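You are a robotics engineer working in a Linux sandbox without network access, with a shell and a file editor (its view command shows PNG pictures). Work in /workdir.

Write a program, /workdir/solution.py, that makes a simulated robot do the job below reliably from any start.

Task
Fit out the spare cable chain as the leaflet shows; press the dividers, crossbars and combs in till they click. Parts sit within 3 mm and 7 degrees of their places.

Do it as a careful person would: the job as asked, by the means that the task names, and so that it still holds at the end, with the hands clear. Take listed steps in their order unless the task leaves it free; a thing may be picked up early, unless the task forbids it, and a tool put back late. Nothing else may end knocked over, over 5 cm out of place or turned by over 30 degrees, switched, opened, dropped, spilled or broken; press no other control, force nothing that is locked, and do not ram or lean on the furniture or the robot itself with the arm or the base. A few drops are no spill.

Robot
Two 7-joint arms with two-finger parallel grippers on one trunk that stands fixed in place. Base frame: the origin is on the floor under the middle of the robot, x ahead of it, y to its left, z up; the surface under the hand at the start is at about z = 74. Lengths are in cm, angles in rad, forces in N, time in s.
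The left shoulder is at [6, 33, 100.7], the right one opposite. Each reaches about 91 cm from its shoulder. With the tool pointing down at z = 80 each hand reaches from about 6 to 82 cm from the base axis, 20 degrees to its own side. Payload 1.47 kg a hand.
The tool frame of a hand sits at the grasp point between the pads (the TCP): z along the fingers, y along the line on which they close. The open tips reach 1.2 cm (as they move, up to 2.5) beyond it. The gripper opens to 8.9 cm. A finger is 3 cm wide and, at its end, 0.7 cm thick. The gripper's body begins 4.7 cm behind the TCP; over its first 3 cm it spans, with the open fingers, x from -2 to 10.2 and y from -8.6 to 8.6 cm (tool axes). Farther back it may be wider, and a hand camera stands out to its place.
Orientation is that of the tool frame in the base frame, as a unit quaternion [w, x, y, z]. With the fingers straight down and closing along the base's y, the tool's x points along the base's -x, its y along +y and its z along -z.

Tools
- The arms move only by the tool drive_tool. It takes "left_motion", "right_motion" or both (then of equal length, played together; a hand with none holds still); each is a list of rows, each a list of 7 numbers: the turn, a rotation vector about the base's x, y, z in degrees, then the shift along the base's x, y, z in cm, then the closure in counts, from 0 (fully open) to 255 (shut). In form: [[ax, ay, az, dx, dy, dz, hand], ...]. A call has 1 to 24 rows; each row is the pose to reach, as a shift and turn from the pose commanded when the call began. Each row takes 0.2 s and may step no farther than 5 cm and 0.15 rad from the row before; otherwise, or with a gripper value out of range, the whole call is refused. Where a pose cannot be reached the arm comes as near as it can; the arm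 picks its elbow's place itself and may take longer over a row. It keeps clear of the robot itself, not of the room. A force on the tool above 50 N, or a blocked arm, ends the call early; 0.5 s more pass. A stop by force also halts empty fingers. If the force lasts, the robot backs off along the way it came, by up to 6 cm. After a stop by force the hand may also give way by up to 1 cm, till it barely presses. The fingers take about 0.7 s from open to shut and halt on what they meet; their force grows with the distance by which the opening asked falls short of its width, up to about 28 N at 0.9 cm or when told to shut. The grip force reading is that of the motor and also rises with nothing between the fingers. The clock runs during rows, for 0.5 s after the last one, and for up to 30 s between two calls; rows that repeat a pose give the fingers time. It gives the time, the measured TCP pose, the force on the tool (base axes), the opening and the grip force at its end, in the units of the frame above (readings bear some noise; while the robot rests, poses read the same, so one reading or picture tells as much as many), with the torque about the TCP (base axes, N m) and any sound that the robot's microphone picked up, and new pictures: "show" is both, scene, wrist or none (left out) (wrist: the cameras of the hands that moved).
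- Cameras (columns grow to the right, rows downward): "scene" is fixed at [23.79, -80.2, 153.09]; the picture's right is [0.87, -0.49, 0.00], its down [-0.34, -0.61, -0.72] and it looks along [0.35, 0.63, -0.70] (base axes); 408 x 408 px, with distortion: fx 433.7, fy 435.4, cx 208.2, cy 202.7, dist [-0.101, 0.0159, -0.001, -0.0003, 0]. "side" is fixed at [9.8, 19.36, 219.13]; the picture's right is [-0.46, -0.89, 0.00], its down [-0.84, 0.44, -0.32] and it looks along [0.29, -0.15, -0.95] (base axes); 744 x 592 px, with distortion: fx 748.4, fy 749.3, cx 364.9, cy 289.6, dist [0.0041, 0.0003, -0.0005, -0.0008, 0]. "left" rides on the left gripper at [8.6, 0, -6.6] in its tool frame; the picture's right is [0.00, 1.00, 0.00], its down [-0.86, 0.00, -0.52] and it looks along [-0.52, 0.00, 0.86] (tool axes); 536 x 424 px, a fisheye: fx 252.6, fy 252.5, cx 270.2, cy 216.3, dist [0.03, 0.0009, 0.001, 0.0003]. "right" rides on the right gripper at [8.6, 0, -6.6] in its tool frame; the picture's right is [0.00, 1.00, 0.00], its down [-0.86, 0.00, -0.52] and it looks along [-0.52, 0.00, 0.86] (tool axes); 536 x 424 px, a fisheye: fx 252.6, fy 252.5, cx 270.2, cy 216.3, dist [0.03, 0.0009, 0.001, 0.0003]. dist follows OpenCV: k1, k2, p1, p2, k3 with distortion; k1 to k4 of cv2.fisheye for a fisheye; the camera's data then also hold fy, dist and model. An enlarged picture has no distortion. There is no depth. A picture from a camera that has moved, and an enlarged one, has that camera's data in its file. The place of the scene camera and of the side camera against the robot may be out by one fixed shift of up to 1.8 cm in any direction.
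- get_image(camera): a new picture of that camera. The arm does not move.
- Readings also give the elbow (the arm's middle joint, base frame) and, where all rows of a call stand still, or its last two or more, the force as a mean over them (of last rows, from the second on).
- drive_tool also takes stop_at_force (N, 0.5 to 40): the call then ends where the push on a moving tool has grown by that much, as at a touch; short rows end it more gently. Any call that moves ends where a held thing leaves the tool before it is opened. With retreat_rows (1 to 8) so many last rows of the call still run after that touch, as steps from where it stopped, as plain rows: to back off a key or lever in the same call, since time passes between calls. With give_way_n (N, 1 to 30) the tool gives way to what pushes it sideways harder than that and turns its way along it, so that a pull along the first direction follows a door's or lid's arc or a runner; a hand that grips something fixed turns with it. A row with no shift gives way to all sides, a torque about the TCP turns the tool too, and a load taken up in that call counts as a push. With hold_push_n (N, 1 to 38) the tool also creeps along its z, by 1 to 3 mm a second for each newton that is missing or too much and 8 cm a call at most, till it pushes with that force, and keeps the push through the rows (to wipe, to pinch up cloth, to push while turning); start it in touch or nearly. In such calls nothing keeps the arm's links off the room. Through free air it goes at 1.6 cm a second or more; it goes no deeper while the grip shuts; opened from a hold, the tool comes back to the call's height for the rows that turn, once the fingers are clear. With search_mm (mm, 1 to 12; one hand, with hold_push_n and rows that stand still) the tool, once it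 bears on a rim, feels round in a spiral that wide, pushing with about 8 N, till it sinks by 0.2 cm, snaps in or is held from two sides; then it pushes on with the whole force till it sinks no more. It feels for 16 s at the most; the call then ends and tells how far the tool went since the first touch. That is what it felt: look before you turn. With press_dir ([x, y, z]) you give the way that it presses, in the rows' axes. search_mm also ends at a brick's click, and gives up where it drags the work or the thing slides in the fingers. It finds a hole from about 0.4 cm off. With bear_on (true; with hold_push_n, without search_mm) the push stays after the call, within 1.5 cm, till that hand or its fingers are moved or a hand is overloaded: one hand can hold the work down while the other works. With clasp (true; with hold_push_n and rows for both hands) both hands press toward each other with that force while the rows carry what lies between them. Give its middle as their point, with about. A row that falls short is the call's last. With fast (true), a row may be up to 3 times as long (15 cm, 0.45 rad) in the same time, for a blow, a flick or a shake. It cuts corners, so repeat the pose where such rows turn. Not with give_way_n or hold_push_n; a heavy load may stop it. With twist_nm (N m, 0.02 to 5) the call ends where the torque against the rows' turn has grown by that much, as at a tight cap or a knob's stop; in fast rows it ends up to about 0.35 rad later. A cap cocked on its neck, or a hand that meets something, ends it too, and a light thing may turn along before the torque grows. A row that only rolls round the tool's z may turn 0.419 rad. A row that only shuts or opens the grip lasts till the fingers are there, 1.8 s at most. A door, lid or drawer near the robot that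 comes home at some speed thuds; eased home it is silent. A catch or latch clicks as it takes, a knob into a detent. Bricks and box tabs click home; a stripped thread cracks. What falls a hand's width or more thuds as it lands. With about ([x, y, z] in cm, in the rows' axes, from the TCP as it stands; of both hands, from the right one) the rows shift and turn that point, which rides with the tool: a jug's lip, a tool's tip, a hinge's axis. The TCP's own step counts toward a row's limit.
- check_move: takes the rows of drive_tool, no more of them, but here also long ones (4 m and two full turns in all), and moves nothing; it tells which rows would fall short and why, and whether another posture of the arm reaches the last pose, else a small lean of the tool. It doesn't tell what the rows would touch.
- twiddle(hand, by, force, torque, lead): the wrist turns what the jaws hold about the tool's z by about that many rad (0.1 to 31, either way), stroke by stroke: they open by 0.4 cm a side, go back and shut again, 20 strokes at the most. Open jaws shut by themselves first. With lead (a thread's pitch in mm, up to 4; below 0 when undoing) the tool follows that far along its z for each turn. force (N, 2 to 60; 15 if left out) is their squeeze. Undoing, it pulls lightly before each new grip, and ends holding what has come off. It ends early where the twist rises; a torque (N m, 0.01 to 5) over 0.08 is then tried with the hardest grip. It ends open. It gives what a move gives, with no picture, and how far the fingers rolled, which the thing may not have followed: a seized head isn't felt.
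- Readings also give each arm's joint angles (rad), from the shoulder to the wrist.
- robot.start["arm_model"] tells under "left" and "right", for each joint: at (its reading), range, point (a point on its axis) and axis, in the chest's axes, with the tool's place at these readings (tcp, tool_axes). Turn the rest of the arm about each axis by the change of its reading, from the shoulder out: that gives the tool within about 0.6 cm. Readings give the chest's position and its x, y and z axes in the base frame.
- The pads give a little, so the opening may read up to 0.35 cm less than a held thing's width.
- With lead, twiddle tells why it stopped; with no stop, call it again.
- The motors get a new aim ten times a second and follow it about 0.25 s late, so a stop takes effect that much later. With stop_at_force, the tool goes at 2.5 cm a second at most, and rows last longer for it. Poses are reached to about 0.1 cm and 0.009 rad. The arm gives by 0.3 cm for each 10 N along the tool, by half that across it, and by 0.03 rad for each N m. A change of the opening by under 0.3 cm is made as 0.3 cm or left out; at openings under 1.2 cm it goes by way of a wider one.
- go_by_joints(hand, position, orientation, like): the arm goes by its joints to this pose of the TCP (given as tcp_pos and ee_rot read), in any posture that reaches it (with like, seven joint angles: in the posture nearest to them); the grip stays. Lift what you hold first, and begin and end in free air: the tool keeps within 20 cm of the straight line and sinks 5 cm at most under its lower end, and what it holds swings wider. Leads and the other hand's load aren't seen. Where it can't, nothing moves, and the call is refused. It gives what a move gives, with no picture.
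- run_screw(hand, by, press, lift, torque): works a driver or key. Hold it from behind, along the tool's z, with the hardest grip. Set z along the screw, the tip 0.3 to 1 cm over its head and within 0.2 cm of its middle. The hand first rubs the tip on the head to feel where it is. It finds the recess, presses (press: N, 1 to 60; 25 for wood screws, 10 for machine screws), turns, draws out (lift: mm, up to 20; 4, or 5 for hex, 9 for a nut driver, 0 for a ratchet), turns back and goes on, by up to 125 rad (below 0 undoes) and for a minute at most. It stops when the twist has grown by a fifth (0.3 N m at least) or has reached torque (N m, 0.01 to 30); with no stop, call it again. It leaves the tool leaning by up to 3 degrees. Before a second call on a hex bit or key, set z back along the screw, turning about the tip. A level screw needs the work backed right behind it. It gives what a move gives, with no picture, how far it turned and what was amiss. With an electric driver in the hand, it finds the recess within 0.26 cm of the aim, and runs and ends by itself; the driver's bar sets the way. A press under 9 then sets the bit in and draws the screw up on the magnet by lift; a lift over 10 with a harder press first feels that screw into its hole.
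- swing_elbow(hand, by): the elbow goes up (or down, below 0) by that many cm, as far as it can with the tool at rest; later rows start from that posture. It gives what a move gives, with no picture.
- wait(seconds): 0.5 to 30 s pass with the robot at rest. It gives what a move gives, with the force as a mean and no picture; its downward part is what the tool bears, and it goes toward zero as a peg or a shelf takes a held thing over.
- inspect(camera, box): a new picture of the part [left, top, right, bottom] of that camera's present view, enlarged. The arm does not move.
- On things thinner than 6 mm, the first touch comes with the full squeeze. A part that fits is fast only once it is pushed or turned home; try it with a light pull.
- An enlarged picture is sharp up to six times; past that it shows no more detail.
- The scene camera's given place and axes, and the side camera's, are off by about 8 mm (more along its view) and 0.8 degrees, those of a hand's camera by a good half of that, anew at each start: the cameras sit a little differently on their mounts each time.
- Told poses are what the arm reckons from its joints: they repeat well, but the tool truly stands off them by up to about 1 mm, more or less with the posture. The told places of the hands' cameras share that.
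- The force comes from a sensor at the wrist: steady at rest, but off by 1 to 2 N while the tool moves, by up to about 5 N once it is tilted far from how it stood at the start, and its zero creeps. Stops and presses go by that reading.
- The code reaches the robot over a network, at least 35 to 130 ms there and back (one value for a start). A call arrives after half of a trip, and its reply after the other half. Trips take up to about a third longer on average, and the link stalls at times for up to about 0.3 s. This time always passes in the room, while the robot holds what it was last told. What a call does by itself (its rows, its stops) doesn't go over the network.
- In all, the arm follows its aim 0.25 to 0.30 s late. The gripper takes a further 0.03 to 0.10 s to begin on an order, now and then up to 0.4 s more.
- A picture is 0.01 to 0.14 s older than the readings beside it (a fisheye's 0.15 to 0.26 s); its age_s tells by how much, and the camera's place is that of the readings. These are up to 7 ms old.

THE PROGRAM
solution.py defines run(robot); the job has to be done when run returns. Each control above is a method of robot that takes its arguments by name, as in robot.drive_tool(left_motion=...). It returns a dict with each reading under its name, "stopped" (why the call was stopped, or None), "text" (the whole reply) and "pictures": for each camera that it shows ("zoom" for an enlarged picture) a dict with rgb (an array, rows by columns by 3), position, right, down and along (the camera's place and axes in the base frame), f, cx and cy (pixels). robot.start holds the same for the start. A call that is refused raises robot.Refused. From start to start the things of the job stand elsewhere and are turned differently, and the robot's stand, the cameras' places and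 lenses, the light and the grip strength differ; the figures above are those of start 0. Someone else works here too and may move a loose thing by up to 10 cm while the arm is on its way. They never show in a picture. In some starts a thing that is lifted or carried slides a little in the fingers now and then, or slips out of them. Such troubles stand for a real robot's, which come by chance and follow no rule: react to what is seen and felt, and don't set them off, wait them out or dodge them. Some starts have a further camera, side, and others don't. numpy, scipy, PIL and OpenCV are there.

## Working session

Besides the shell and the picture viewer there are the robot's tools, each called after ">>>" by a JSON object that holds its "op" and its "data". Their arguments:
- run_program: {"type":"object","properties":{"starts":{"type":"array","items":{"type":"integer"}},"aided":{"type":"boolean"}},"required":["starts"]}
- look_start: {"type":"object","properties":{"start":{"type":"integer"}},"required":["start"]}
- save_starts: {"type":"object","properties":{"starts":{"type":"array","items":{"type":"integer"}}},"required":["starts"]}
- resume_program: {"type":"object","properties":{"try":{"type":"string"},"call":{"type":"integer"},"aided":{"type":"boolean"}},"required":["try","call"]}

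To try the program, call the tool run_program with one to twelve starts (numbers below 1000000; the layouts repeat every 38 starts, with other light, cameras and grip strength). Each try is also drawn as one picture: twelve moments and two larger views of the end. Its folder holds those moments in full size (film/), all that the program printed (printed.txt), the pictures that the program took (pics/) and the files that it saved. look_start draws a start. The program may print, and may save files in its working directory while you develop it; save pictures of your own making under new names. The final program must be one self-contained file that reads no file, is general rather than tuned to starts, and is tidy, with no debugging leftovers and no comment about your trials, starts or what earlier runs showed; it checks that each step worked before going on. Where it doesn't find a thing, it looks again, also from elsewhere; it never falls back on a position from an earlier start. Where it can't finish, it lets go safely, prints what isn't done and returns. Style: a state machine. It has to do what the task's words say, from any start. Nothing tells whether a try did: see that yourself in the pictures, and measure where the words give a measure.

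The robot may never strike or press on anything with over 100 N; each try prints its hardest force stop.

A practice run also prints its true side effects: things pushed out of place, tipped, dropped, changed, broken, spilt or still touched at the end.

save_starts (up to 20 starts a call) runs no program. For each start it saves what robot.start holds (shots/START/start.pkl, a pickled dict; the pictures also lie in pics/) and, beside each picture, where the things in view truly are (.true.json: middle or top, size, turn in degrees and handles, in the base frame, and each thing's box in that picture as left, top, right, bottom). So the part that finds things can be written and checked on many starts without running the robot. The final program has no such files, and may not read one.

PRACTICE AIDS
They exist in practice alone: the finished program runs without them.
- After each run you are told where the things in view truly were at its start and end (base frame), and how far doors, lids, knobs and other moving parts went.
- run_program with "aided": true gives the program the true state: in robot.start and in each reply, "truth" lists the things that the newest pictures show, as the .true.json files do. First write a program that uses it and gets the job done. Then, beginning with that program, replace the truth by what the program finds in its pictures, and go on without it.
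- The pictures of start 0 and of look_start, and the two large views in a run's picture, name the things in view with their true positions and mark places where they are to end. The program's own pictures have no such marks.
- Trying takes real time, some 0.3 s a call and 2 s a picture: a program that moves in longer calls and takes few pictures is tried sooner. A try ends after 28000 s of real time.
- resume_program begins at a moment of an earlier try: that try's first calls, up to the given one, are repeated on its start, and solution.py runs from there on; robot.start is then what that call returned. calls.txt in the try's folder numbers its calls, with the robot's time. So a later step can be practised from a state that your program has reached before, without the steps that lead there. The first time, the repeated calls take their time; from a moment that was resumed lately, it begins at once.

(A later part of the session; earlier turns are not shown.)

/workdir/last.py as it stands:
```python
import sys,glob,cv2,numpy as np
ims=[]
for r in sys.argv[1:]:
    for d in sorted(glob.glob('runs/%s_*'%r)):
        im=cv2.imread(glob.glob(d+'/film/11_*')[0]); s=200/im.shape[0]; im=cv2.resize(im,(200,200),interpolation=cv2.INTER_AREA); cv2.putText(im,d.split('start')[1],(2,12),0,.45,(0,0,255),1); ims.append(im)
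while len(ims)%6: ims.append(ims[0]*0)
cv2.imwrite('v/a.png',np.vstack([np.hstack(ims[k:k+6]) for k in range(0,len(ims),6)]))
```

View /workdir/v/a.png

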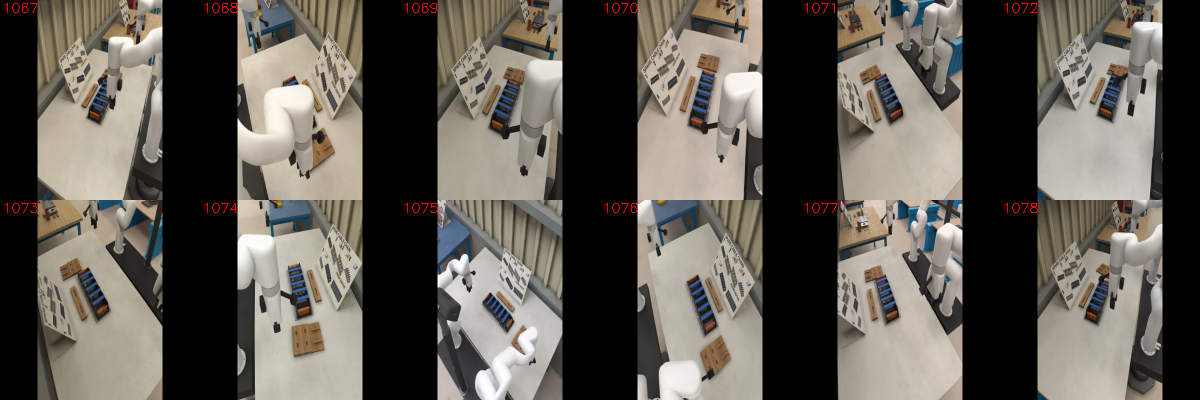

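```bash
cd /workdir && cat runs/056_start1073/printed.txt; ls runs/056_start1073/pics | wc -l; ls runs/056_start1073/film; sed -n 1,5p runs/056_start1073/calls.txt; tail -3 runs/056_start1073/calls.txt; cat src/f_arm.py | sed -n 85,304p
```

```text
push: the crossbar does not click
372
00_0s.png
01_38s.png
02_94s.png
03_133s.png
04_196s.png
05_275s.png
06_427s.png
07_597s.png
08_736s.png
09_859s.png
10_1062s.png
11_1203s.png
1 3.6 s go_by_joints
2 6.9 s go_by_joints
3 8.3 s drive_tool
4 9.4 s wait
5 9.6 s inspect
900 1199.5 s inspect
901 1200.4 s drive_tool
902 1202.5 s go_by_joints
        T, points, axes = (value[0] for value in self.forward(q))
        lever = np.cross(axes, T[:3, 3] - points)
        bend = self.YIELD * (axes @ wrench[:3] + lever @ wrench[3:] / 100)
        return np.r_[bend @ axes, bend @ lever]


class Link:
    """The line to the robot, with its latest readings and the clicks and pops heard so far."""

    def __init__(self, robot):
        self.robot, self.readings = robot, dict(robot.start)
        self.clicks, self.pops, self.settled = 0, 0, True

    def call(self, tool, **arguments):
        try:
            reply = getattr(self.robot, tool)(**arguments)
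        except self.robot.Refused as refusal:
            raise Refusal(f"{tool} was refused: {refusal}") from None
        self.readings.update(reply)
        self.settled = tool in ("wait", "inspect")
        heard = " ".join(line for line in reply["text"].splitlines() if line.startswith("heard"))
        self.clicks += heard.count("snap") + heard.count("click")
        self.pops += heard.count("pop")
        return reply

    def settle(self):
        if not self.settled:
            self.call("wait", seconds=0.5)


class Arm:
    def __init__(self, link, hand):
        self.link, self.hand = link, hand
        self.side = 1 if hand == "left" else -1
        start = link.readings
        self.joints = Kinematics(start["arm_model"][hand],
                                 pose(np.transpose(start["chest axes"]), start["chest position"]))
        self.lens = {key: start["pictures"][hand][key] for key in ("f", "cx", "cy")}
        self.frame_size = np.array(start["pictures"][hand]["rgb"].shape[1::-1])
        self.home = shift(36, 40 * self.side, 100) @ HALF_TURN @ DOWN
        self.aim, self.closure = self.T, 0
        self.zero = np.zeros(6)             # what the wrist's sensor last read in free air
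        self.mount, self.trust = MOUNT, 0.4     # the camera's pose on the tool, and how well that fitted
        self.white = None                   # the table's colour in that camera
        self.load = self.pinch = None       # the part in the hand, and how it is held
        self.hold = self.expected = None    # its pose in the tool's frame: as last seen, and as it was gripped

    def reading(self, name):
        return np.array(self.link.readings[f"{self.hand}_{name}"], float)

    @property
    def T(self):
        return pose(Rotation.from_quat(np.roll(self.reading("ee_rot"), -1)).as_matrix(), self.reading("tcp_pos"))

    @property
    def q(self):
        return self.reading("joint angles")

    @property
    def opening(self):
        return float(self.reading("width"))

    @property
    def wrench(self):
        return np.r_[self.reading("moment"), self.reading("force")] - self.zero

    def rows(self, poses):
        turns = Rotation.from_matrix(poses[:, :3, :3] @ self.aim[:3, :3].T).as_rotvec(degrees=True)
        return np.c_[turns, poses[:, :3, 3] - self.aim[:3, 3], [self.closure] * len(poses)].tolist()

    def move(self, goal, step=3.5, **options):
        """Go straight to the goal, at step cm a row. Tells why the move was stopped, if it was."""
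        start = self.aim
        length, degrees = gap(start, goal)
        count = int(max(length / step, degrees / 7.5)) + 1
        poses = blend(start, goal, np.arange(1, count + 1) / count)
        for k in range(0, count, 24):
            reply = self.link.call("drive_tool", **{f"{self.hand}_motion": self.rows(poses[k:k + 24])}, **options)
            self.aim = poses[k:k + 24][-1]
            if "left the tool" in (reply["stopped"] or ""):
                raise Setback(f"the {self.hand} hand has lost what it held")
            if reply["stopped"]:
                line, gone = (goal - start)[:3, 3], (self.T - start)[:3, 3]
                self.aim = blend(start, goal, gone @ line / (line @ line)) if length > 0.1 else self.T
                return reply["stopped"]
        return None

    def glide(self, goal, step=3.5):
        """Go straight to the goal through free air."""
        for attempt in range(3):
            length, degrees = gap(self.aim, self.T)
            if length > 0.09 or degrees > 0.7:
                self.aim = self.T
            stopped = self.move(goal, step)
            length, degrees = gap(goal, self.T)
            if stopped:
                raise Setback(f"the {self.hand} arm was stopped: {stopped}")
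            self.zero = self.zero + self.wrench
            if max(length / 0.12, degrees) < (3 if attempt else 1):
                return
        raise Setback(f"the {self.hand} arm ends {length:.1f} cm and {degrees:.0f} degrees off its goal")

    def touch_down(self, goal, spare):
        """Go gently towards the goal, and back by spare if the fingers meet something. Tells whether they did."""
        met = self.move(goal, 0.1, stop_at_force=3)
        if met and spare > 0.03:
            self.aim = self.T
            self.move(self.aim @ shift(0, 0, -spare))
        return bool(met)

    def swing(self, goal, q):
        """Go to the goal by the joints."""
        turned = Rotation.from_matrix(goal[:3, :3]).as_quat()
        reply = self.link.call("go_by_joints", hand=self.hand, position=goal[:3, 3].tolist(),
                               orientation=np.roll(turned, 1).tolist(), like=q.tolist())
        self.aim = goal if gap(goal, self.T)[0] < 0.15 else self.T
        if reply["stopped"]:
            raise Setback(f"the {self.hand} arm was stopped: {reply['stopped']}")

    def give_way(self, wrench):
        """Move the aim so that this much of the load comes off the tool. Tells why that was stopped, if it was."""
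        give = 0.85 * self.joints.give(self.q, wrench)
        return self.move(pose(twist(give)[:3, :3] @ self.aim[:3, :3], self.aim[:3, 3] + give[3:]))

    def bear(self, force):
        """Make the tool, which rests on something, bear on it straight down with that force."""
        return self.give_way(np.r_[0, 0, 0, self.wrench[3:] - force * Z])

    def relax(self):
        """Give way till the tool is free of load, so that it stays where it is when the jaws open."""
        for _ in range(5):
            if np.linalg.norm(self.wrench * [10, 10, 15, 1, 1, 0.5]) < 3:
                break
            self.give_way(self.wrench)
        self.aim = self.T

    def drag(self, goal):
        """Take the finger tips, lightly pressed on what they touch, to a goal at their level."""
        for _ in range(2):
            rest = pose(goal[:3, :3] @ self.T[:3, :3].T @ self.aim[:3, :3], (self.aim + (goal - self.T))[:3, 3])
            rest[2, 3] = self.aim[2, 3]
            if self.move(rest, 0.14, hold_push_n=4, press_dir=[0, 0, -1], stop_at_force=10):
                break
        self.relax()

    def jaws(self, opening):
        self.closure = int(np.clip(round((OPEN - opening) / PER_COUNT), 0, 255)) if opening > 0 else 255
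        self.link.call("drive_tool", **{f"{self.hand}_motion": self.rows(np.array([self.aim] * 2))})

    def holds(self, pinch):
        return abs(self.opening - pinch.width) < min(0.35, 0.6 * pinch.width)

    def grip(self, thing, pinch, hold):
        """Shut the jaws on a part, which should then sit at hold in the tool's frame."""
        wide = self.opening
        self.jaws(0)
        if not self.holds(pinch):
            missed = self.opening
            self.jaws(wide)
            raise Setback(f"the jaws shut to {missed:.1f} cm on the {thing.kind.name}, not to {pinch.width:.1f}")
        self.load, self.pinch, self.hold, self.expected = thing, pinch, hold, hold

    def release(self, by):
        self.jaws(self.opening + by)
        self.load = self.pinch = self.hold = None

    def measure(self):
        """Find from a picture how the part sits between the pads."""
        shape, pinch = self.load.shape, self.pinch
        if not self.holds(pinch):
            raise Setback(f"the {self.load.kind.name} has slipped")
        view = self.zoom((self.T @ self.hold)[:3, 3], shape.radius + 1.0)
        view = View(view.rgb, view.f, view.centre, self.mount, gripper(np.eye(4), pinch.width - 0.1), self.white)
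        fit = pinch.see(view, self.expected, self.load.kind.colour)
        if fit.count < 30:      # the fingers hide it, and the opening tells that it is there
            return
        if fit.score < 0.4:
            raise Setback(f"the {self.load.kind.name} is not seen in the hand")
        self.hold = face_up(shape, fit.T, [view])
        if apart(shape, self.hold, self.expected) > 0.3:
            self.expected = self.hold

    def confirm(self):
        """Measure again, and make sure that the plans made for the hold still stand."""
        before = self.hold
        self.measure()
        length, degrees = gap(before, self.hold)
        if length > 1.0 or degrees > 15:
            raise Setback(f"the {self.load.kind.name} no longer sits in the hand as it did")

    def picture(self, box_):
        self.link.settle()
        picture = self.link.call("inspect", camera=self.hand, box=[int(edge) for edge in box_])["pictures"]["zoom"]
        blockers = gripper(self.T, self.opening) + ([(self.load.shape, self.T @ self.hold)] if self.load else [])
        return View(picture["rgb"], picture["f"], (picture["cx"], picture["cy"]), self.T @ self.mount, blockers,
                    self.white)

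    def zoom(self, point, radius):
        """An enlarged picture of what lies within radius of the point."""
        local = apply(inverse(self.T @ self.mount), point)
        off_axis = np.radians(angle(local, Z))
        off_centre = self.lens["f"] * off_axis * (1 + 0.03 * off_axis ** 2)
        middle = [self.lens["cx"], self.lens["cy"]] + unit(local[:2]) * off_centre
        half = np.clip(self.lens["f"] * np.arctan(radius / np.linalg.norm(local)), 40, 190)
        middle = np.clip(middle, half + 1, self.frame_size - half - 1)
        return self.picture([*(middle - half), *(middle + half)])

    def calibrate(self):
        """Find the camera's mount from how the fingers look to it."""
        views, openings = [], []
        for opening, boxes in ((2.6, [(200, 240, 340, 380)]), (5.7, [(180, 215, 360, 395)]),
                               (OPEN, [(120, 250, 250, 380), (290, 250, 420, 380)])):
            self.jaws(opening)
            for box_ in boxes:
                view = self.picture(box_)
                views.append(View(view.rgb, view.f, view.centre, MOUNT))
                openings.append(self.opening)
        fit = calibrate(views, openings)
        if fit.score > self.trust:
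            self.mount, self.trust = inverse(fit.T) @ MOUNT, fit.score
```

View /workdir/runs/056_start1073/film.png

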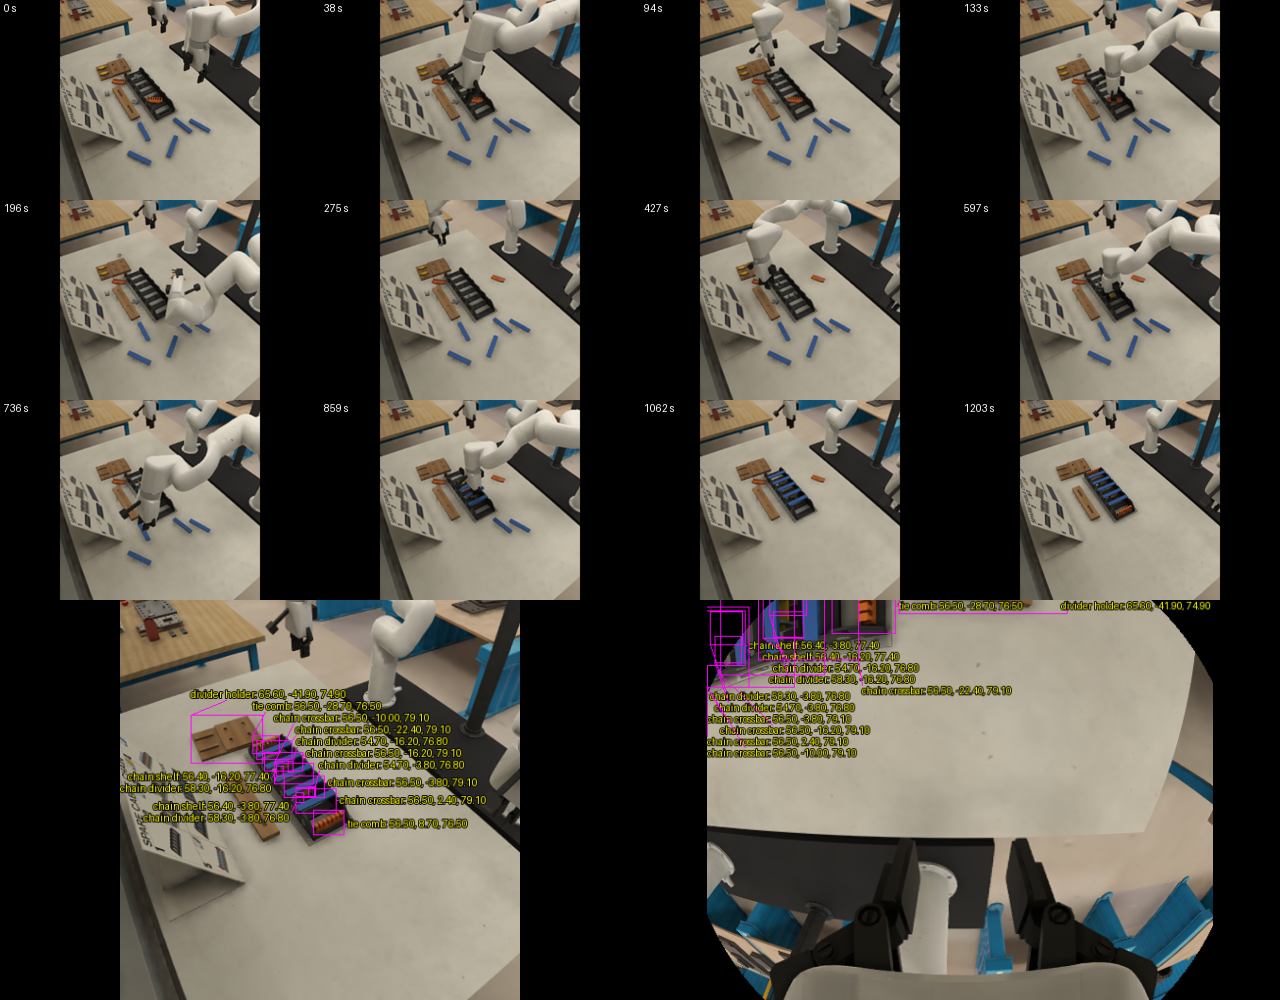

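>>> {"op": "run_program", "data": {"starts": [1079,1080,1081,1082,1083,1084,1085,1086,1087,1088,1089,1090]}}

```text
start 1079: the program ran to its end; ended at 1139 s after 869 calls; force stops 0; side effects: none; picture: runs/057_start1079/film.png
truly, at the start (base frame, cm): chain shelf middle [63.0, -37.7, 76.1], turned -79.0 degrees; chain shelf middle [64.2, -44.2, 76.1], turned -79.0 degrees; chain divider middle [43.2, -14.8, 74.4], turned -130.0 degrees; chain divider middle [80.1, -41.0, 74.4], turned -108.0 degrees; chain divider middle [60.9, -2.8, 75.6], turned 161.0 degrees; chain divider middle [62.7, -11.2, 75.6], turned -157.0 degrees; chain crossbar middle [58.0, 26.3, 74.7], turned -38.0 degrees; chain crossbar middle [84.3, 21.1, 74.7], turned 176.0 degrees; chain crossbar middle [71.3, 27.4, 74.7], turned -152.0 degrees; chain crossbar middle [38.8, 25.8, 74.7], turned -18.0 degrees; chain crossbar middle [61.4, 40.5, 74.7], turned 125.0 degrees; tie comb middle [41.9, 4.1, 74.6], turned -53.0 degrees; tie comb middle [75.8, -24.6, 74.6], turned 101.0 degrees; divider holder middle [56.9, -42.2, 74.9], turned -79.0 degrees; comb holder middle [76.0, -5.0, 74.8], turned -90.0 degrees
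truly, at the end (base frame, cm): chain shelf middle [61.5, 1.2, 77.4], turned -90.0 degrees; chain shelf middle [61.5, -11.2, 77.4], turned -90.0 degrees; chain divider middle [59.7, -11.2, 76.8], turned -90.0 degrees; chain divider middle [63.3, -11.2, 76.8], turned -90.0 degrees; chain divider middle [59.7, 1.2, 76.8], turned -90.0 degrees; chain divider middle [63.3, 1.2, 76.8], turned 90.0 degrees; chain crossbar middle [61.5, -17.4, 79.1], turned 90.0 degrees; chain crossbar middle [61.5, 7.4, 79.1], turned 90.0 degrees; chain crossbar middle [61.5, -11.2, 79.1], turned -90.0 degrees; chain crossbar middle [61.5, -5.0, 79.1], turned 90.0 degrees; chain crossbar middle [61.5, 1.2, 79.1], turned 90.0 degrees; tie comb middle [61.5, 13.7, 76.5], turned 90.0 degrees; tie comb middle [61.5, -23.7, 76.5], turned 90.0 degrees; divider holder middle [56.9, -42.2, 74.9], turned -79.0 degrees

start 1080: the program ran to its end; ended at 916 s after 759 calls; force stops 0; side effects: none; picture: runs/057_start1080/film.png
truly, at the start (base frame, cm): chain shelf middle [66.8, -14.2, 76.1], turned -90.0 degrees; chain shelf middle [66.8, -20.8, 76.1], turned -90.0 degrees; chain divider middle [56.3, 15.8, 75.6], turned 148.0 degrees; chain divider middle [72.7, -30.6, 74.4], turned -30.0 degrees; chain divider middle [76.1, -4.4, 74.4], turned 148.0 degrees; chain divider middle [69.4, -9.5, 75.0], turned 72.0 degrees; chain crossbar middle [37.7, 50.4, 74.7], turned -40.0 degrees; chain crossbar middle [55.8, 46.8, 74.7], turned -148.0 degrees; chain crossbar middle [34.7, 22.7, 74.7], turned 144.0 degrees; chain crossbar middle [43.2, 18.9, 74.7], turned 1.0 degrees; chain crossbar middle [69.1, 48.7, 74.7], turned 56.0 degrees; tie comb middle [69.2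, 33.1, 74.6], turned -54.0 degrees; tie comb middle [79.7, -19.8, 74.6], turned -148.0 degrees; divider holder middle [60.0, -17.5, 74.9], turned -90.0 degrees
truly, at the end (base frame, cm): chain shelf middle [56.6, 21.2, 77.4], turned 90.0 degrees; chain shelf middle [56.5, 8.8, 77.4], turned 90.0 degrees; chain divider middle [58.3, 21.2, 76.8], turned -90.0 degrees; chain divider middle [58.3, 8.8, 76.8], turned 90.0 degrees; chain divider middle [54.7, 21.2, 76.8], turned -90.0 degrees; chain divider middle [54.7, 8.8, 76.8], turned 90.0 degrees; chain crossbar middle [56.5, 27.4, 79.1], turned -90.0 degrees; chain crossbar middle [56.5, 21.2, 79.1], turned -90.0 degrees; chain crossbar middle [56.5, 2.6, 79.1], turned 90.0 degrees; chain crossbar middle [56.5, 15.0, 79.1], turned 90.0 degrees; chain crossbar middle [56.5, 8.8, 79.1], turned 90.0 degrees; tie comb middle [56.5, -3.7, 76.5], turned 90.0 degrees; tie comb middle [56.5, 33.7, 76.5], turned -90.0 degrees; divider holder middle [60.0, -17.5, 74.9], turned -90.0 degrees

start 1081: the program ran to its end; ended at 1130 s after 874 calls; force stops 0; side effects: none; picture: runs/057_start1081/film.png
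truly, at the start (base frame, cm): chain shelf middle [69.6, -18.6, 76.1], turned -94.0 degrees; chain shelf middle [69.2, -25.2, 76.1], turned -94.0 degrees; chain divider middle [47.1, 13.7, 74.4], turned -31.0 degrees; chain divider middle [47.3, 5.5, 74.4], turned -45.0 degrees; chain divider middle [47.8, -6.9, 74.4], turned 15.0 degrees; chain divider middle [70.7, -3.4, 74.6], turned 47.0 degrees; chain crossbar middle [45.6, 39.3, 74.7], turned -91.0 degrees; chain crossbar middle [58.5, 51.9, 74.7], turned 177.0 degrees; chain crossbar middle [49.2, 48.2, 74.7], turned -147.0 degrees; chain crossbar middle [77.8, 47.9, 74.7], turned -93.0 degrees; chain crossbar middle [77.7, 35.3, 74.7], turned 63.0 degrees; tie comb middle [51.8, 30.9, 74.8], turned -173.0 degrees; tie comb middle [83.5, 38.8, 74.6], turned -78.0 degrees; divider holder middle [62.6, -21.5, 74.9], turned -94.0 degrees
truly, at the end (base frame, cm): chain shelf middle [61.6, 21.2, 77.4], turned 90.0 degrees; chain shelf middle [61.5, 8.8, 77.4], turned 90.0 degrees; chain divider middle [59.7, 21.2, 76.8], turned -90.0 degrees; chain divider middle [63.3, 21.2, 76.8], turned 90.0 degrees; chain divider middle [63.3, 8.8, 76.8], turned 90.0 degrees; chain divider middle [59.7, 8.8, 76.8], turned -90.0 degrees; chain crossbar middle [61.5, 15.0, 79.1], turned -90.0 degrees; chain crossbar middle [61.5, 8.8, 79.1], turned 90.0 degrees; chain crossbar middle [61.5, 27.4, 79.1], turned -90.0 degrees; chain crossbar middle [61.5, 2.6, 79.1], turned -90.0 degrees; chain crossbar middle [61.5, 21.2, 79.1], turned 90.0 degrees; tie comb middle [61.5, 33.7, 76.5], turned 90.0 degrees; tie comb middle [61.5, -3.7, 76.5], turned 90.0 degrees; divider holder middle [62.6, -21.5, 74.9], turned -94.0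 degrees
hand_over: the right arm was stopped: stopped (right hand): the held thing left the tool; the commanded pose is now the measured one

start 1082: the program ran to its end; ended at 960 s after 801 calls; force stops 0; side effects: none; picture: runs/057_start1082/film.png
truly, at the start (base frame, cm): chain shelf middle [73.5, -37.9, 76.1], turned -97.0 degrees; chain shelf middle [72.6, -44.4, 76.1], turned -97.0 degrees; chain divider middle [62.6, -16.4, 75.6], turned 104.0 degrees; chain divider middle [47.4, -25.0, 74.4], turned 43.0 degrees; chain divider middle [68.9, -26.6, 74.6], turned -127.0 degrees; chain divider middle [49.3, -43.9, 74.4], turned 87.0 degrees; chain crossbar middle [41.9, 23.8, 74.7], turned 8.0 degrees; chain crossbar middle [51.6, 20.0, 74.7], turned 87.0 degrees; chain crossbar middle [72.1, 37.6, 74.7], turned 40.0 degrees; chain crossbar middle [62.2, 25.2, 74.7], turned -176.0 degrees; chain crossbar middle [80.6, 22.2, 74.7], turned -162.0 degrees; tie comb middle [42.8, -1.7, 74.6], turned -52.0 degrees; tie comb middle [62.2, -6.1, 75.8], turned -12.0 degrees
truly, at the end (base frame, cm): chain shelf middle [61.5, -11.2, 77.4], turned 90.0 degrees; chain shelf middle [61.5, 1.2, 77.4], turned 91.0 degrees; chain divider middle [63.3, 1.2, 76.8], turned -90.0 degrees; chain divider middle [59.7, -11.2, 76.8], turned 90.0 degrees; chain divider middle [63.3, -11.2, 76.8], turned 90.0 degrees; chain divider middle [59.7, 1.2, 76.8], turned -90.0 degrees; chain crossbar middle [61.5, -11.2, 79.1], turned 90.0 degrees; chain crossbar middle [61.5, 1.2, 79.1], turned 90.0 degrees; chain crossbar middle [61.5, 7.4, 79.1], turned 90.0 degrees; chain crossbar middle [61.5, -5.0, 79.1], turned 90.0 degrees; chain crossbar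 middle [61.5, -17.4, 79.1], turned -90.0 degrees; tie comb middle [61.5, 13.7, 76.5], turned 90.0 degrees; tie comb middle [61.5, -23.7, 76.5], turned 90.0 degrees; divider holder middle [66.3, -40.3, 74.9], turned -97.0 degrees
pick: the jaws shut to 0.0 cm on the crossbar, not to 2.2

start 1083: the program ran to its end; ended at 1146 s after 880 calls; force stops 0; side effects: none; picture: runs/057_start1083/film.png
truly, at the start (base frame, cm): chain shelf middle [73.4, -38.6, 76.1], turned -83.0 degrees; chain shelf middle [74.1, -45.1, 76.1], turned -83.0 degrees; chain divider middle [53.6, -29.4, 75.6], turned 144.0 degrees; chain divider middle [53.6, -16.9, 75.4], turned 167.0 degrees; chain divider middle [43.1, -13.5, 74.4], turned 57.0 degrees; chain divider middle [64.3, -51.6, 75.3], turned 117.0 degrees; chain crossbar middle [52.7, 24.9, 74.7], turned 23.0 degrees; chain crossbar middle [59.3, 35.0, 74.7], turned 6.0 degrees; chain crossbar middle [36.3, 14.3, 74.7], turned 2.0 degrees; chain crossbar middle [62.2, 17.6, 74.7], turned -24.0 degrees; chain crossbar middle [75.9, 21.2, 74.7], turned -5.0 degrees; tie comb middle [75.3, 6.4, 74.6], turned -177.0 degrees; tie comb middle [58.3, -24.1, 75.8], turned -168.0 degrees
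truly, at the end (base frame, cm): chain shelf middle [56.6, -16.2, 77.4], turned -90.0 degrees; chain shelf middle [56.5, -3.8, 77.4], turned -90.0 degrees; chain divider middle [58.3, -16.2, 76.8], turned 90.0 degrees; chain divider middle [58.3, -3.8, 76.8], turned 91.0 degrees; chain divider middle [54.7, -3.8, 76.8], turned -90.0 degrees; chain divider middle [54.7, -16.2, 76.8], turned 90.0 degrees; chain crossbar middle [56.5, -16.2, 79.1], turned -90.0 degrees; chain crossbar middle [56.5, 2.4, 79.1], turned 90.0 degrees; chain crossbar middle [56.5, -10.0, 79.1], turned 90.0 degrees; chain crossbar middle [56.5, -22.4, 79.1], turned -90.0 degrees; chain crossbar middle [56.5, -3.8, 79.1], turned 90.0 degrees; tie comb middle [56.5, -28.7, 76.5], turned -90.0 degrees; tie comb middle [56.5, 8.7, 76.5], turned -90.0 degrees; divider holder middle [67.0, -42.6, 74.9], turned -83.0 degrees
hand_over: the right arm was stopped: stopped (right hand): the held thing left the tool; the commanded pose is now the measured one
pick: the left hand has lost what it held

start 1084: the program ran to its end; ended at 985 s after 795 calls; force stops 0; side effects: none; picture: runs/057_start1084/film.png
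truly, at the start (base frame, cm): chain shelf middle [76.8, -36.2, 76.1], turned -89.0 degrees; chain shelf middle [76.9, -42.8, 76.1], turned -89.0 degrees; chain divider middle [71.0, -23.5, 74.6], turned -112.0 degrees; chain divider middle [49.6, -6.4, 74.4], turned 151.0 degrees; chain divider middle [64.0, -31.1, 75.5], turned -38.0 degrees; chain divider middle [63.3, -21.3, 75.6], turned -144.0 degrees; chain crossbar middle [53.9, 30.6, 74.7], turned 16.0 degrees; chain crossbar middle [45.8, 3.3, 74.7], turned 134.0 degrees; chain crossbar middle [72.9, 19.0, 74.7], turned -166.0 degrees; chain crossbar middle [87.5, 25.9, 74.7], turned 20.0 degrees; chain crossbar middle [73.8, 32.9, 74.7], turned 58.0 degrees; tie comb middle [79.1, -25.0, 74.6], turned -32.0 degrees; tie comb middle [63.0, 9.2, 75.8], turned -20.0 degrees
truly, at the end (base frame, cm): chain shelf middle [61.5, 1.2, 77.4], turned -89.0 degrees; chain shelf middle [61.4, -11.2, 77.4], turned -90.0 degrees; chain divider middle [59.7, -11.2, 76.8], turned 90.0 degrees; chain divider middle [59.7, 1.2, 76.8], turned -90.0 degrees; chain divider middle [63.3, -11.2, 76.8], turned 90.0 degrees; chain divider middle [63.3, 1.2, 76.8], turned -90.0 degrees; chain crossbar middle [61.5, 1.2, 79.1], turned 90.0 degrees; chain crossbar middle [61.5, -5.0, 79.1], turned 90.0 degrees; chain crossbar middle [61.5, 7.4, 79.1], turned -90.0 degrees; chain crossbar middle [61.5, -17.4, 79.1], turned 90.0 degrees; chain crossbar middle [61.5, -11.2, 79.1], turned 90.0 degrees; tie comb middle [61.5, 13.7, 76.5], turned 90.0 degrees; tie comb middle [61.5, -23.7, 76.5], turned 90.0 degrees; divider holder middle [70.0, -39.5, 74.9], turned -89.0 degrees

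start 1085: the program ran to its end; ended at 1130 s after 881 calls; force stops 0; side effects: none; picture: runs/057_start1085/film.png
truly, at the start (base frame, cm): chain shelf middle [81.0, -38.2, 76.1], turned -107.0 degrees; chain shelf middle [79.1, -44.5, 76.1], turned -107.0 degrees; chain divider middle [53.5, -22.6, 74.7], turned 9.0 degrees; chain divider middle [56.5, -28.6, 74.4], turned -26.0 degrees; chain divider middle [51.9, -2.2, 74.4], turned 172.0 degrees; chain divider middle [48.7, -11.6, 74.4], turned 98.0 degrees; chain crossbar middle [58.4, 21.4, 74.7], turned 76.0 degrees; chain crossbar middle [41.4, 12.5, 74.7], turned 103.0 degrees; chain crossbar middle [46.1, 24.5, 74.7], turned 6.0 degrees; chain crossbar middle [67.7, 36.0, 74.7], turned 32.0 degrees; chain crossbar middle [75.1, 17.5, 74.7], turned -24.0 degrees; tie comb middle [81.3, 27.9, 74.6], turned -65.0 degrees; tie comb middle [63.2, -17.8, 75.8], turned 3.0 degrees
truly, at the end (base frame, cm): chain shelf middle [61.6, 1.2, 77.4], turned -90.0 degrees; chain shelf middle [61.5, -11.2, 77.4], turned 90.0 degrees; chain divider middle [59.7, -11.2, 76.8], turned -90.0 degrees; chain divider middle [63.3, -11.2, 76.8], turned 90.0 degrees; chain divider middle [59.7, 1.2, 76.8], turned -90.0 degrees; chain divider middle [63.3, 1.2, 76.8], turned -90.0 degrees; chain crossbar middle [61.5, -5.0, 79.1], turned 90.0 degrees; chain crossbar middle [61.5, -17.4, 79.1], turned 90.0 degrees; chain crossbar middle [61.5, 7.4, 79.1], turned -90.0 degrees; chain crossbar middle [61.5, 1.2, 79.1], turned 90.0 degrees; chain crossbar middle [61.5, -11.2, 79.1], turned -90.0 degrees; tie comb middle [61.5, -23.7, 76.5], turned 90.0 degrees; tie comb middle [61.5, 13.7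, 76.5], turned 90.0 degrees; divider holder middle [73.6, -39.3, 74.9], turned -107.0 degrees
pick: the jaws shut to 0.0 cm on the crossbar, not to 2.2

start 1086: the program ran to its end; ended at 1091 s after 827 calls; force stops 0; side effects: none; picture: runs/057_start1086/film.png
truly, at the start (base frame, cm): chain shelf middle [62.9, -28.1, 76.1], turned -92.0 degrees; chain shelf middle [62.8, -34.7, 76.1], turned -92.0 degrees; chain divider middle [43.5, -32.8, 75.2], turned 48.0 degrees; chain divider middle [73.4, -28.7, 74.4], turned 99.0 degrees; chain divider middle [54.4, 7.8, 75.7], turned 34.0 degrees; chain divider middle [38.0, -19.9, 74.4], turned -4.0 degrees; chain crossbar middle [88.9, 36.7, 74.7], turned -73.0 degrees; chain crossbar middle [36.4, 30.7, 74.7], turned -142.0 degrees; chain crossbar middle [41.1, 8.2, 74.7], turned 37.0 degrees; chain crossbar middle [61.9, 37.0, 74.7], turned 174.0 degrees; chain crossbar middle [73.3, 28.1, 74.7], turned 155.0 degrees; tie comb middle [65.8, -17.1, 74.6], turned 3.0 degrees; tie comb middle [41.9, -7.8, 74.6], turned 77.0 degrees; divider holder middle [56.0, -31.2, 74.9], turned -92.0 degrees; comb holder middle [71.0, 5.0, 74.8], turned -90.0 degrees
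truly, at the end (base frame, cm): chain shelf middle [56.5, -1.2, 77.4], turned -90.0 degrees; chain shelf middle [56.4, 11.2, 77.4], turned -90.0 degrees; chain divider middle [54.7, 11.2, 76.8], turned 90.0 degrees; chain divider middle [58.3, -1.2, 76.8], turned -90.0 degrees; chain divider middle [58.3, 11.2, 76.8], turned -90.0 degrees; chain divider middle [54.7, -1.2, 76.8], turned -90.0 degrees; chain crossbar middle [56.5, 11.2, 79.1], turned -90.0 degrees; chain crossbar middle [56.5, 5.0, 79.1], turned -90.0 degrees; chain crossbar middle [56.5, -7.4, 79.1], turned 90.0 degrees; chain crossbar middle [56.5, -1.2, 79.1], turned 90.0 degrees; chain crossbar middle [56.5, 17.4, 79.1], turned 90.0 degrees; tie comb middle [56.5, -13.7, 76.5], turned 90.0 degrees; tie comb middle [56.5, 23.7, 76.5], turned -90.0 degrees; divider holder middle [56.0, -31.2, 74.9], turned -92.0 degrees
hand_over: the right arm was stopped: stopped (right hand): the held thing left the tool; the commanded pose is now the measured one

start 1087: the program ran to its end; ended at 1179 s after 932 calls; force stops 0; side effects: none; picture: runs/057_start1087/film.png
truly, at the start (base frame, cm): chain shelf middle [66.8, -24.2, 76.1], turned -90.0 degrees; chain shelf middle [66.8, -30.8, 76.1], turned -90.0 degrees; chain divider middle [41.1, -0.6, 74.4], turned 16.0 degrees; chain divider middle [71.8, -41.6, 74.4], turned 99.0 degrees; chain divider middle [56.2, 0.7, 75.4], turned 82.0 degrees; chain divider middle [76.0, -7.4, 74.4], turned -65.0 degrees; chain crossbar middle [35.1, 22.4, 74.7], turned 74.0 degrees; chain crossbar middle [65.9, 33.1, 74.7], turned -108.0 degrees; chain crossbar middle [54.1, 45.6, 74.7], turned -49.0 degrees; chain crossbar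 middle [65.2, 19.8, 74.7], turned -4.0 degrees; chain crossbar middle [39.2, 40.6, 74.7], turned 12.0 degrees; tie comb middle [72.7, -14.3, 74.6], turned 62.0 degrees; tie comb middle [67.6, 20.7, 75.6], turned -4.0 degrees; divider holder middle [60.0, -27.5, 74.9], turned -90.0 degrees
truly, at the end (base frame, cm): chain shelf middle [56.5, -1.2, 77.4], turned 90.0 degrees; chain shelf middle [56.5, 11.2, 77.4], turned 90.0 degrees; chain divider middle [54.7, 11.2, 76.8], turned 90.0 degrees; chain divider middle [58.3, -1.2, 76.8], turned -90.0 degrees; chain divider middle [58.3, 11.2, 76.8], turned -90.0 degrees; chain divider middle [54.7, -1.2, 76.8], turned 90.0 degrees; chain crossbar middle [56.5, -1.2, 79.1], turned 90.0 degrees; chain crossbar middle [56.5, 5.0, 79.1], turned -90.0 degrees; chain crossbar middle [56.5, 17.4, 79.1], turned -90.0 degrees; chain crossbar middle [56.5, 11.2, 79.1], turned -90.0 degrees; chain crossbar middle [56.5, -7.4, 79.1], turned -90.0 degrees; tie comb middle [56.5, -13.7, 76.5], turned 90.0 degrees; tie comb middle [56.5, 23.7, 76.5], turned -90.0 degrees; divider holder middle [60.0, -27.5, 74.9], turned -90.0 degrees
pick: the jaws shut to 0.0 cm on the divider, not to 2.6
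pick: the jaws shut to 1.2 cm on the shelf, not to 2.4

start 1088: the program ran to its end; ended at 1024 s after 818 calls; force stops 0; side effects: none; picture: runs/057_start1088/film.png
truly, at the start (base frame, cm): chain shelf middle [61.1, -24.4, 76.1], turned -102.0 degrees; chain shelf middle [59.7, -30.8, 76.1], turned -102.0 degrees; chain divider middle [60.6, -3.0, 75.6], turned -162.0 degrees; chain divider middle [48.2, -0.5, 74.4], turned -121.0 degrees; chain divider middle [58.2, -6.7, 75.3], turned 179.0 degrees; chain divider middle [70.3, -15.3, 74.4], turned -150.0 degrees; chain crossbar middle [85.7, 42.8, 74.7], turned 17.0 degrees; chain crossbar middle [34.6, 38.5, 74.7], turned -36.0 degrees; chain crossbar middle [48.7, 36.0, 74.7], turned -81.0 degrees; chain crossbar middle [73.2, 32.4, 74.7], turned 25.0 degrees; chain crossbar middle [76.5, 47.4, 74.7], turned -2.0 degrees; tie comb middle [40.6, 12.8, 74.6], turned -140.0 degrees; tie comb middle [87.8, -25.7, 74.6], turned 154.0 degrees; divider holder middle [53.8, -26.2, 74.9], turned -102.0 degrees
truly, at the end (base frame, cm): chain shelf middle [61.6, 16.2, 77.4], turned 90.0 degrees; chain shelf middle [61.6, 3.8, 77.4], turned -90.0 degrees; chain divider middle [63.3, 3.8, 76.8], turned -90.0 degrees; chain divider middle [59.7, 16.2, 76.8], turned -90.0 degrees; chain divider middle [63.3, 16.2, 76.8], turned -90.0 degrees; chain divider middle [59.7, 3.8, 76.8], turned -90.0 degrees; chain crossbar middle [61.5, 3.8, 79.1], turned 90.0 degrees; chain crossbar middle [61.5, -2.4, 79.1], turned -90.0 degrees; chain crossbar middle [61.5, 22.4, 79.1], turned -90.0 degrees; chain crossbar middle [61.5, 16.2, 79.1], turned 90.0 degrees; chain crossbar middle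 [61.5, 10.0, 79.1], turned -90.0 degrees; tie comb middle [61.5, -8.7, 76.5], turned 90.0 degrees; tie comb middle [61.5, 28.7, 76.5], turned 90.0 degrees; divider holder middle [53.8, -26.2, 74.9], turned -102.0 degrees

start 1089: the program ran to its end; ended at 1021 s after 771 calls; force stops 0; side effects: none; picture: runs/057_start1089/film.png
truly, at the start (base frame, cm): chain shelf middle [74.2, -37.7, 76.1], turned -98.0 degrees; chain shelf middle [73.2, -44.2, 76.1], turned -98.0 degrees; chain divider middle [47.7, -10.0, 74.4], turned 102.0 degrees; chain divider middle [36.4, -37.1, 74.4], turned 9.0 degrees; chain divider middle [40.5, -10.1, 74.4], turned -179.0 degrees; chain divider middle [46.6, -20.5, 74.4], turned -154.0 degrees; chain crossbar middle [55.9, 30.7, 74.7], turned 4.0 degrees; chain crossbar middle [48.9, -2.7, 74.7], turned -23.0 degrees; chain crossbar middle [37.5, 4.7, 74.7], turned -160.0 degrees; chain crossbar middle [45.7, 23.6, 74.7], turned -65.0 degrees; chain crossbar middle [67.4, 35.7, 74.7], turned 89.0 degrees; tie comb middle [69.7, 23.8, 74.6], turned 144.0 degrees; tie comb middle [61.9, -25.8, 75.6], turned -90.0 degrees; divider holder middle [67.0, -40.0, 74.9], turned -98.0 degrees
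truly, at the end (base frame, cm): chain shelf middle [61.5, -11.2, 77.4], turned 90.0 degrees; chain shelf middle [61.6, 1.2, 77.4], turned 90.0 degrees; chain divider middle [59.7, -11.2, 76.8], turned 90.0 degrees; chain divider middle [59.7, 1.2, 76.8], turned -90.0 degrees; chain divider middle [63.3, -11.2, 76.8], turned 90.0 degrees; chain divider middle [63.3, 1.2, 76.8], turned -90.0 degrees; chain crossbar middle [61.5, 1.2, 79.1], turned 90.0 degrees; chain crossbar middle [61.5, -11.2, 79.1], turned -90.0 degrees; chain crossbar middle [61.5, -17.4, 79.1], turned 90.0 degrees; chain crossbar middle [61.5, -5.0, 79.1], turned 90.0 degrees; chain crossbar middle [61.5, 7.4, 79.1], turned 90.0 degrees; tie comb middle [61.5, -23.7, 76.5], turned 90.0 degrees; tie comb middle [61.5, 13.7, 76.5], turned 90.0 degrees; divider holder middle [67.0, -40.0, 74.9], turned -98.0 degrees

start 1090: the program ran to its end; ended at 1069 s after 790 calls; force stops 0; side effects: none; picture: runs/057_start1090/film.png
truly, at the start (base frame, cm): chain shelf middle [74.6, -23.0, 76.1], turned -92.0 degrees; chain shelf middle [74.4, -29.6, 76.1], turned -92.0 degrees; chain divider middle [48.7, -5.0, 74.4], turned 81.0 degrees; chain divider middle [40.0, -14.1, 74.4], turned 80.0 degrees; chain divider middle [79.6, -14.8, 74.4], turned 55.0 degrees; chain divider middle [39.8, 1.5, 74.4], turned -21.0 degrees; chain crossbar middle [45.4, 46.0, 74.7], turned -103.0 degrees; chain crossbar middle [45.4, 18.8, 74.7], turned 51.0 degrees; chain crossbar middle [65.8, 37.0, 74.7], turned 16.0 degrees; chain crossbar middle [63.2, 53.3, 74.7], turned -86.0 degrees; chain crossbar middle [79.1, 48.7, 74.7], turned 173.0 degrees; tie comb middle [72.9,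 42.0, 74.6], turned -177.0 degrees; tie comb middle [79.2, 30.1, 74.6], turned 151.0 degrees; divider holder middle [67.7, -26.1, 74.9], turned -92.0 degrees; comb holder middle [76.0, 10.0, 74.8], turned -90.0 degrees
truly, at the end (base frame, cm): chain shelf middle [61.5, 3.8, 77.4], turned -90.0 degrees; chain shelf middle [61.5, 16.2, 77.4], turned 90.0 degrees; chain divider middle [59.7, 16.2, 76.8], turned 90.0 degrees; chain divider middle [63.3, 3.8, 76.8], turned -90.0 degrees; chain divider middle [59.7, 3.8, 76.8], turned -90.0 degrees; chain divider middle [63.3, 16.2, 76.8], turned -90.0 degrees; chain crossbar middle [61.5, 22.4, 79.1], turned -90.0 degrees; chain crossbar middle [61.5, -2.4, 79.1], turned 90.0 degrees; chain crossbar middle [61.5, 16.2, 79.1], turned 90.0 degrees; chain crossbar middle [61.5, 10.0, 79.1], turned -90.0 degrees; chain crossbar middle [61.5, 3.8, 79.1], turned 90.0 degrees; tie comb middle [61.5, -8.7, 76.5], turned 90.0 degrees; tie comb middle [61.5, 28.7, 76.5], turned 90.0 degrees; divider holder middle [67.7, -26.1, 74.9], turned -92.0 degrees
```

```bash
cd /workdir && python last.py 057 && cmp solution.py runs/057_start1090/solution.py && cmp solution.py old/solution_056pure.py && echo same && cat runs/05[67]_start*/printed.txt | grep -c "Not done"; for d in runs/05[67]_start*; do n=$(grep -c "left the tool\|has lost" $d/printed.txt); m=$(grep -c "jaws shut" $d/printed.txt); echo "$d slips $n missed $m"; done | grep -v "slips 0 missed 0"; df -h . | tail -1
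```

```text
same
0
runs/056_start1067 slips 3 missed 1
runs/056_start1074 slips 2 missed 1
runs/056_start1077 slips 2 missed 0
runs/056_start1078 slips 0 missed 1
runs/057_start1081 slips 1 missed 0
runs/057_start1082 slips 0 missed 1
runs/057_start1083 slips 2 missed 0
runs/057_start1085 slips 0 missed 1
runs/057_start1086 slips 1 missed 0
runs/057_start1087 slips 0 missed 2
/dev/vda        252G   32G   50G  40% /
```

View /workdir/v/a.png

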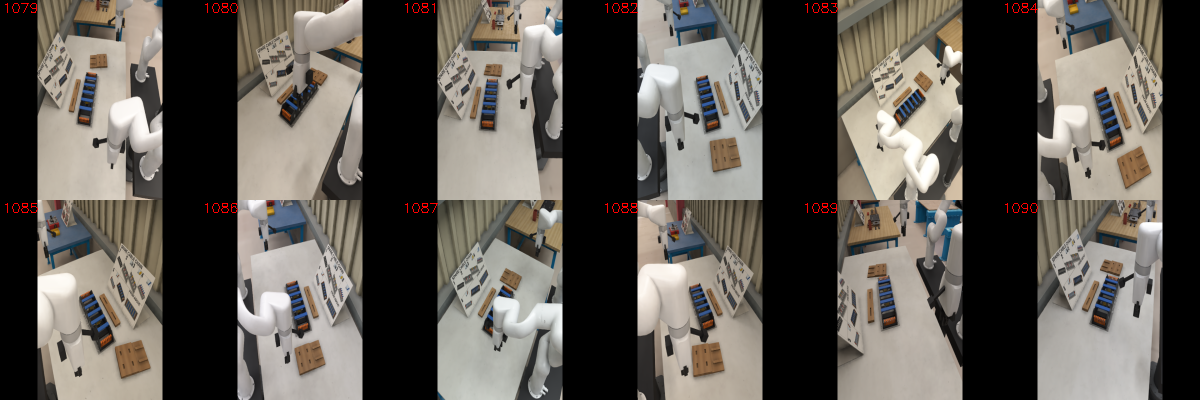

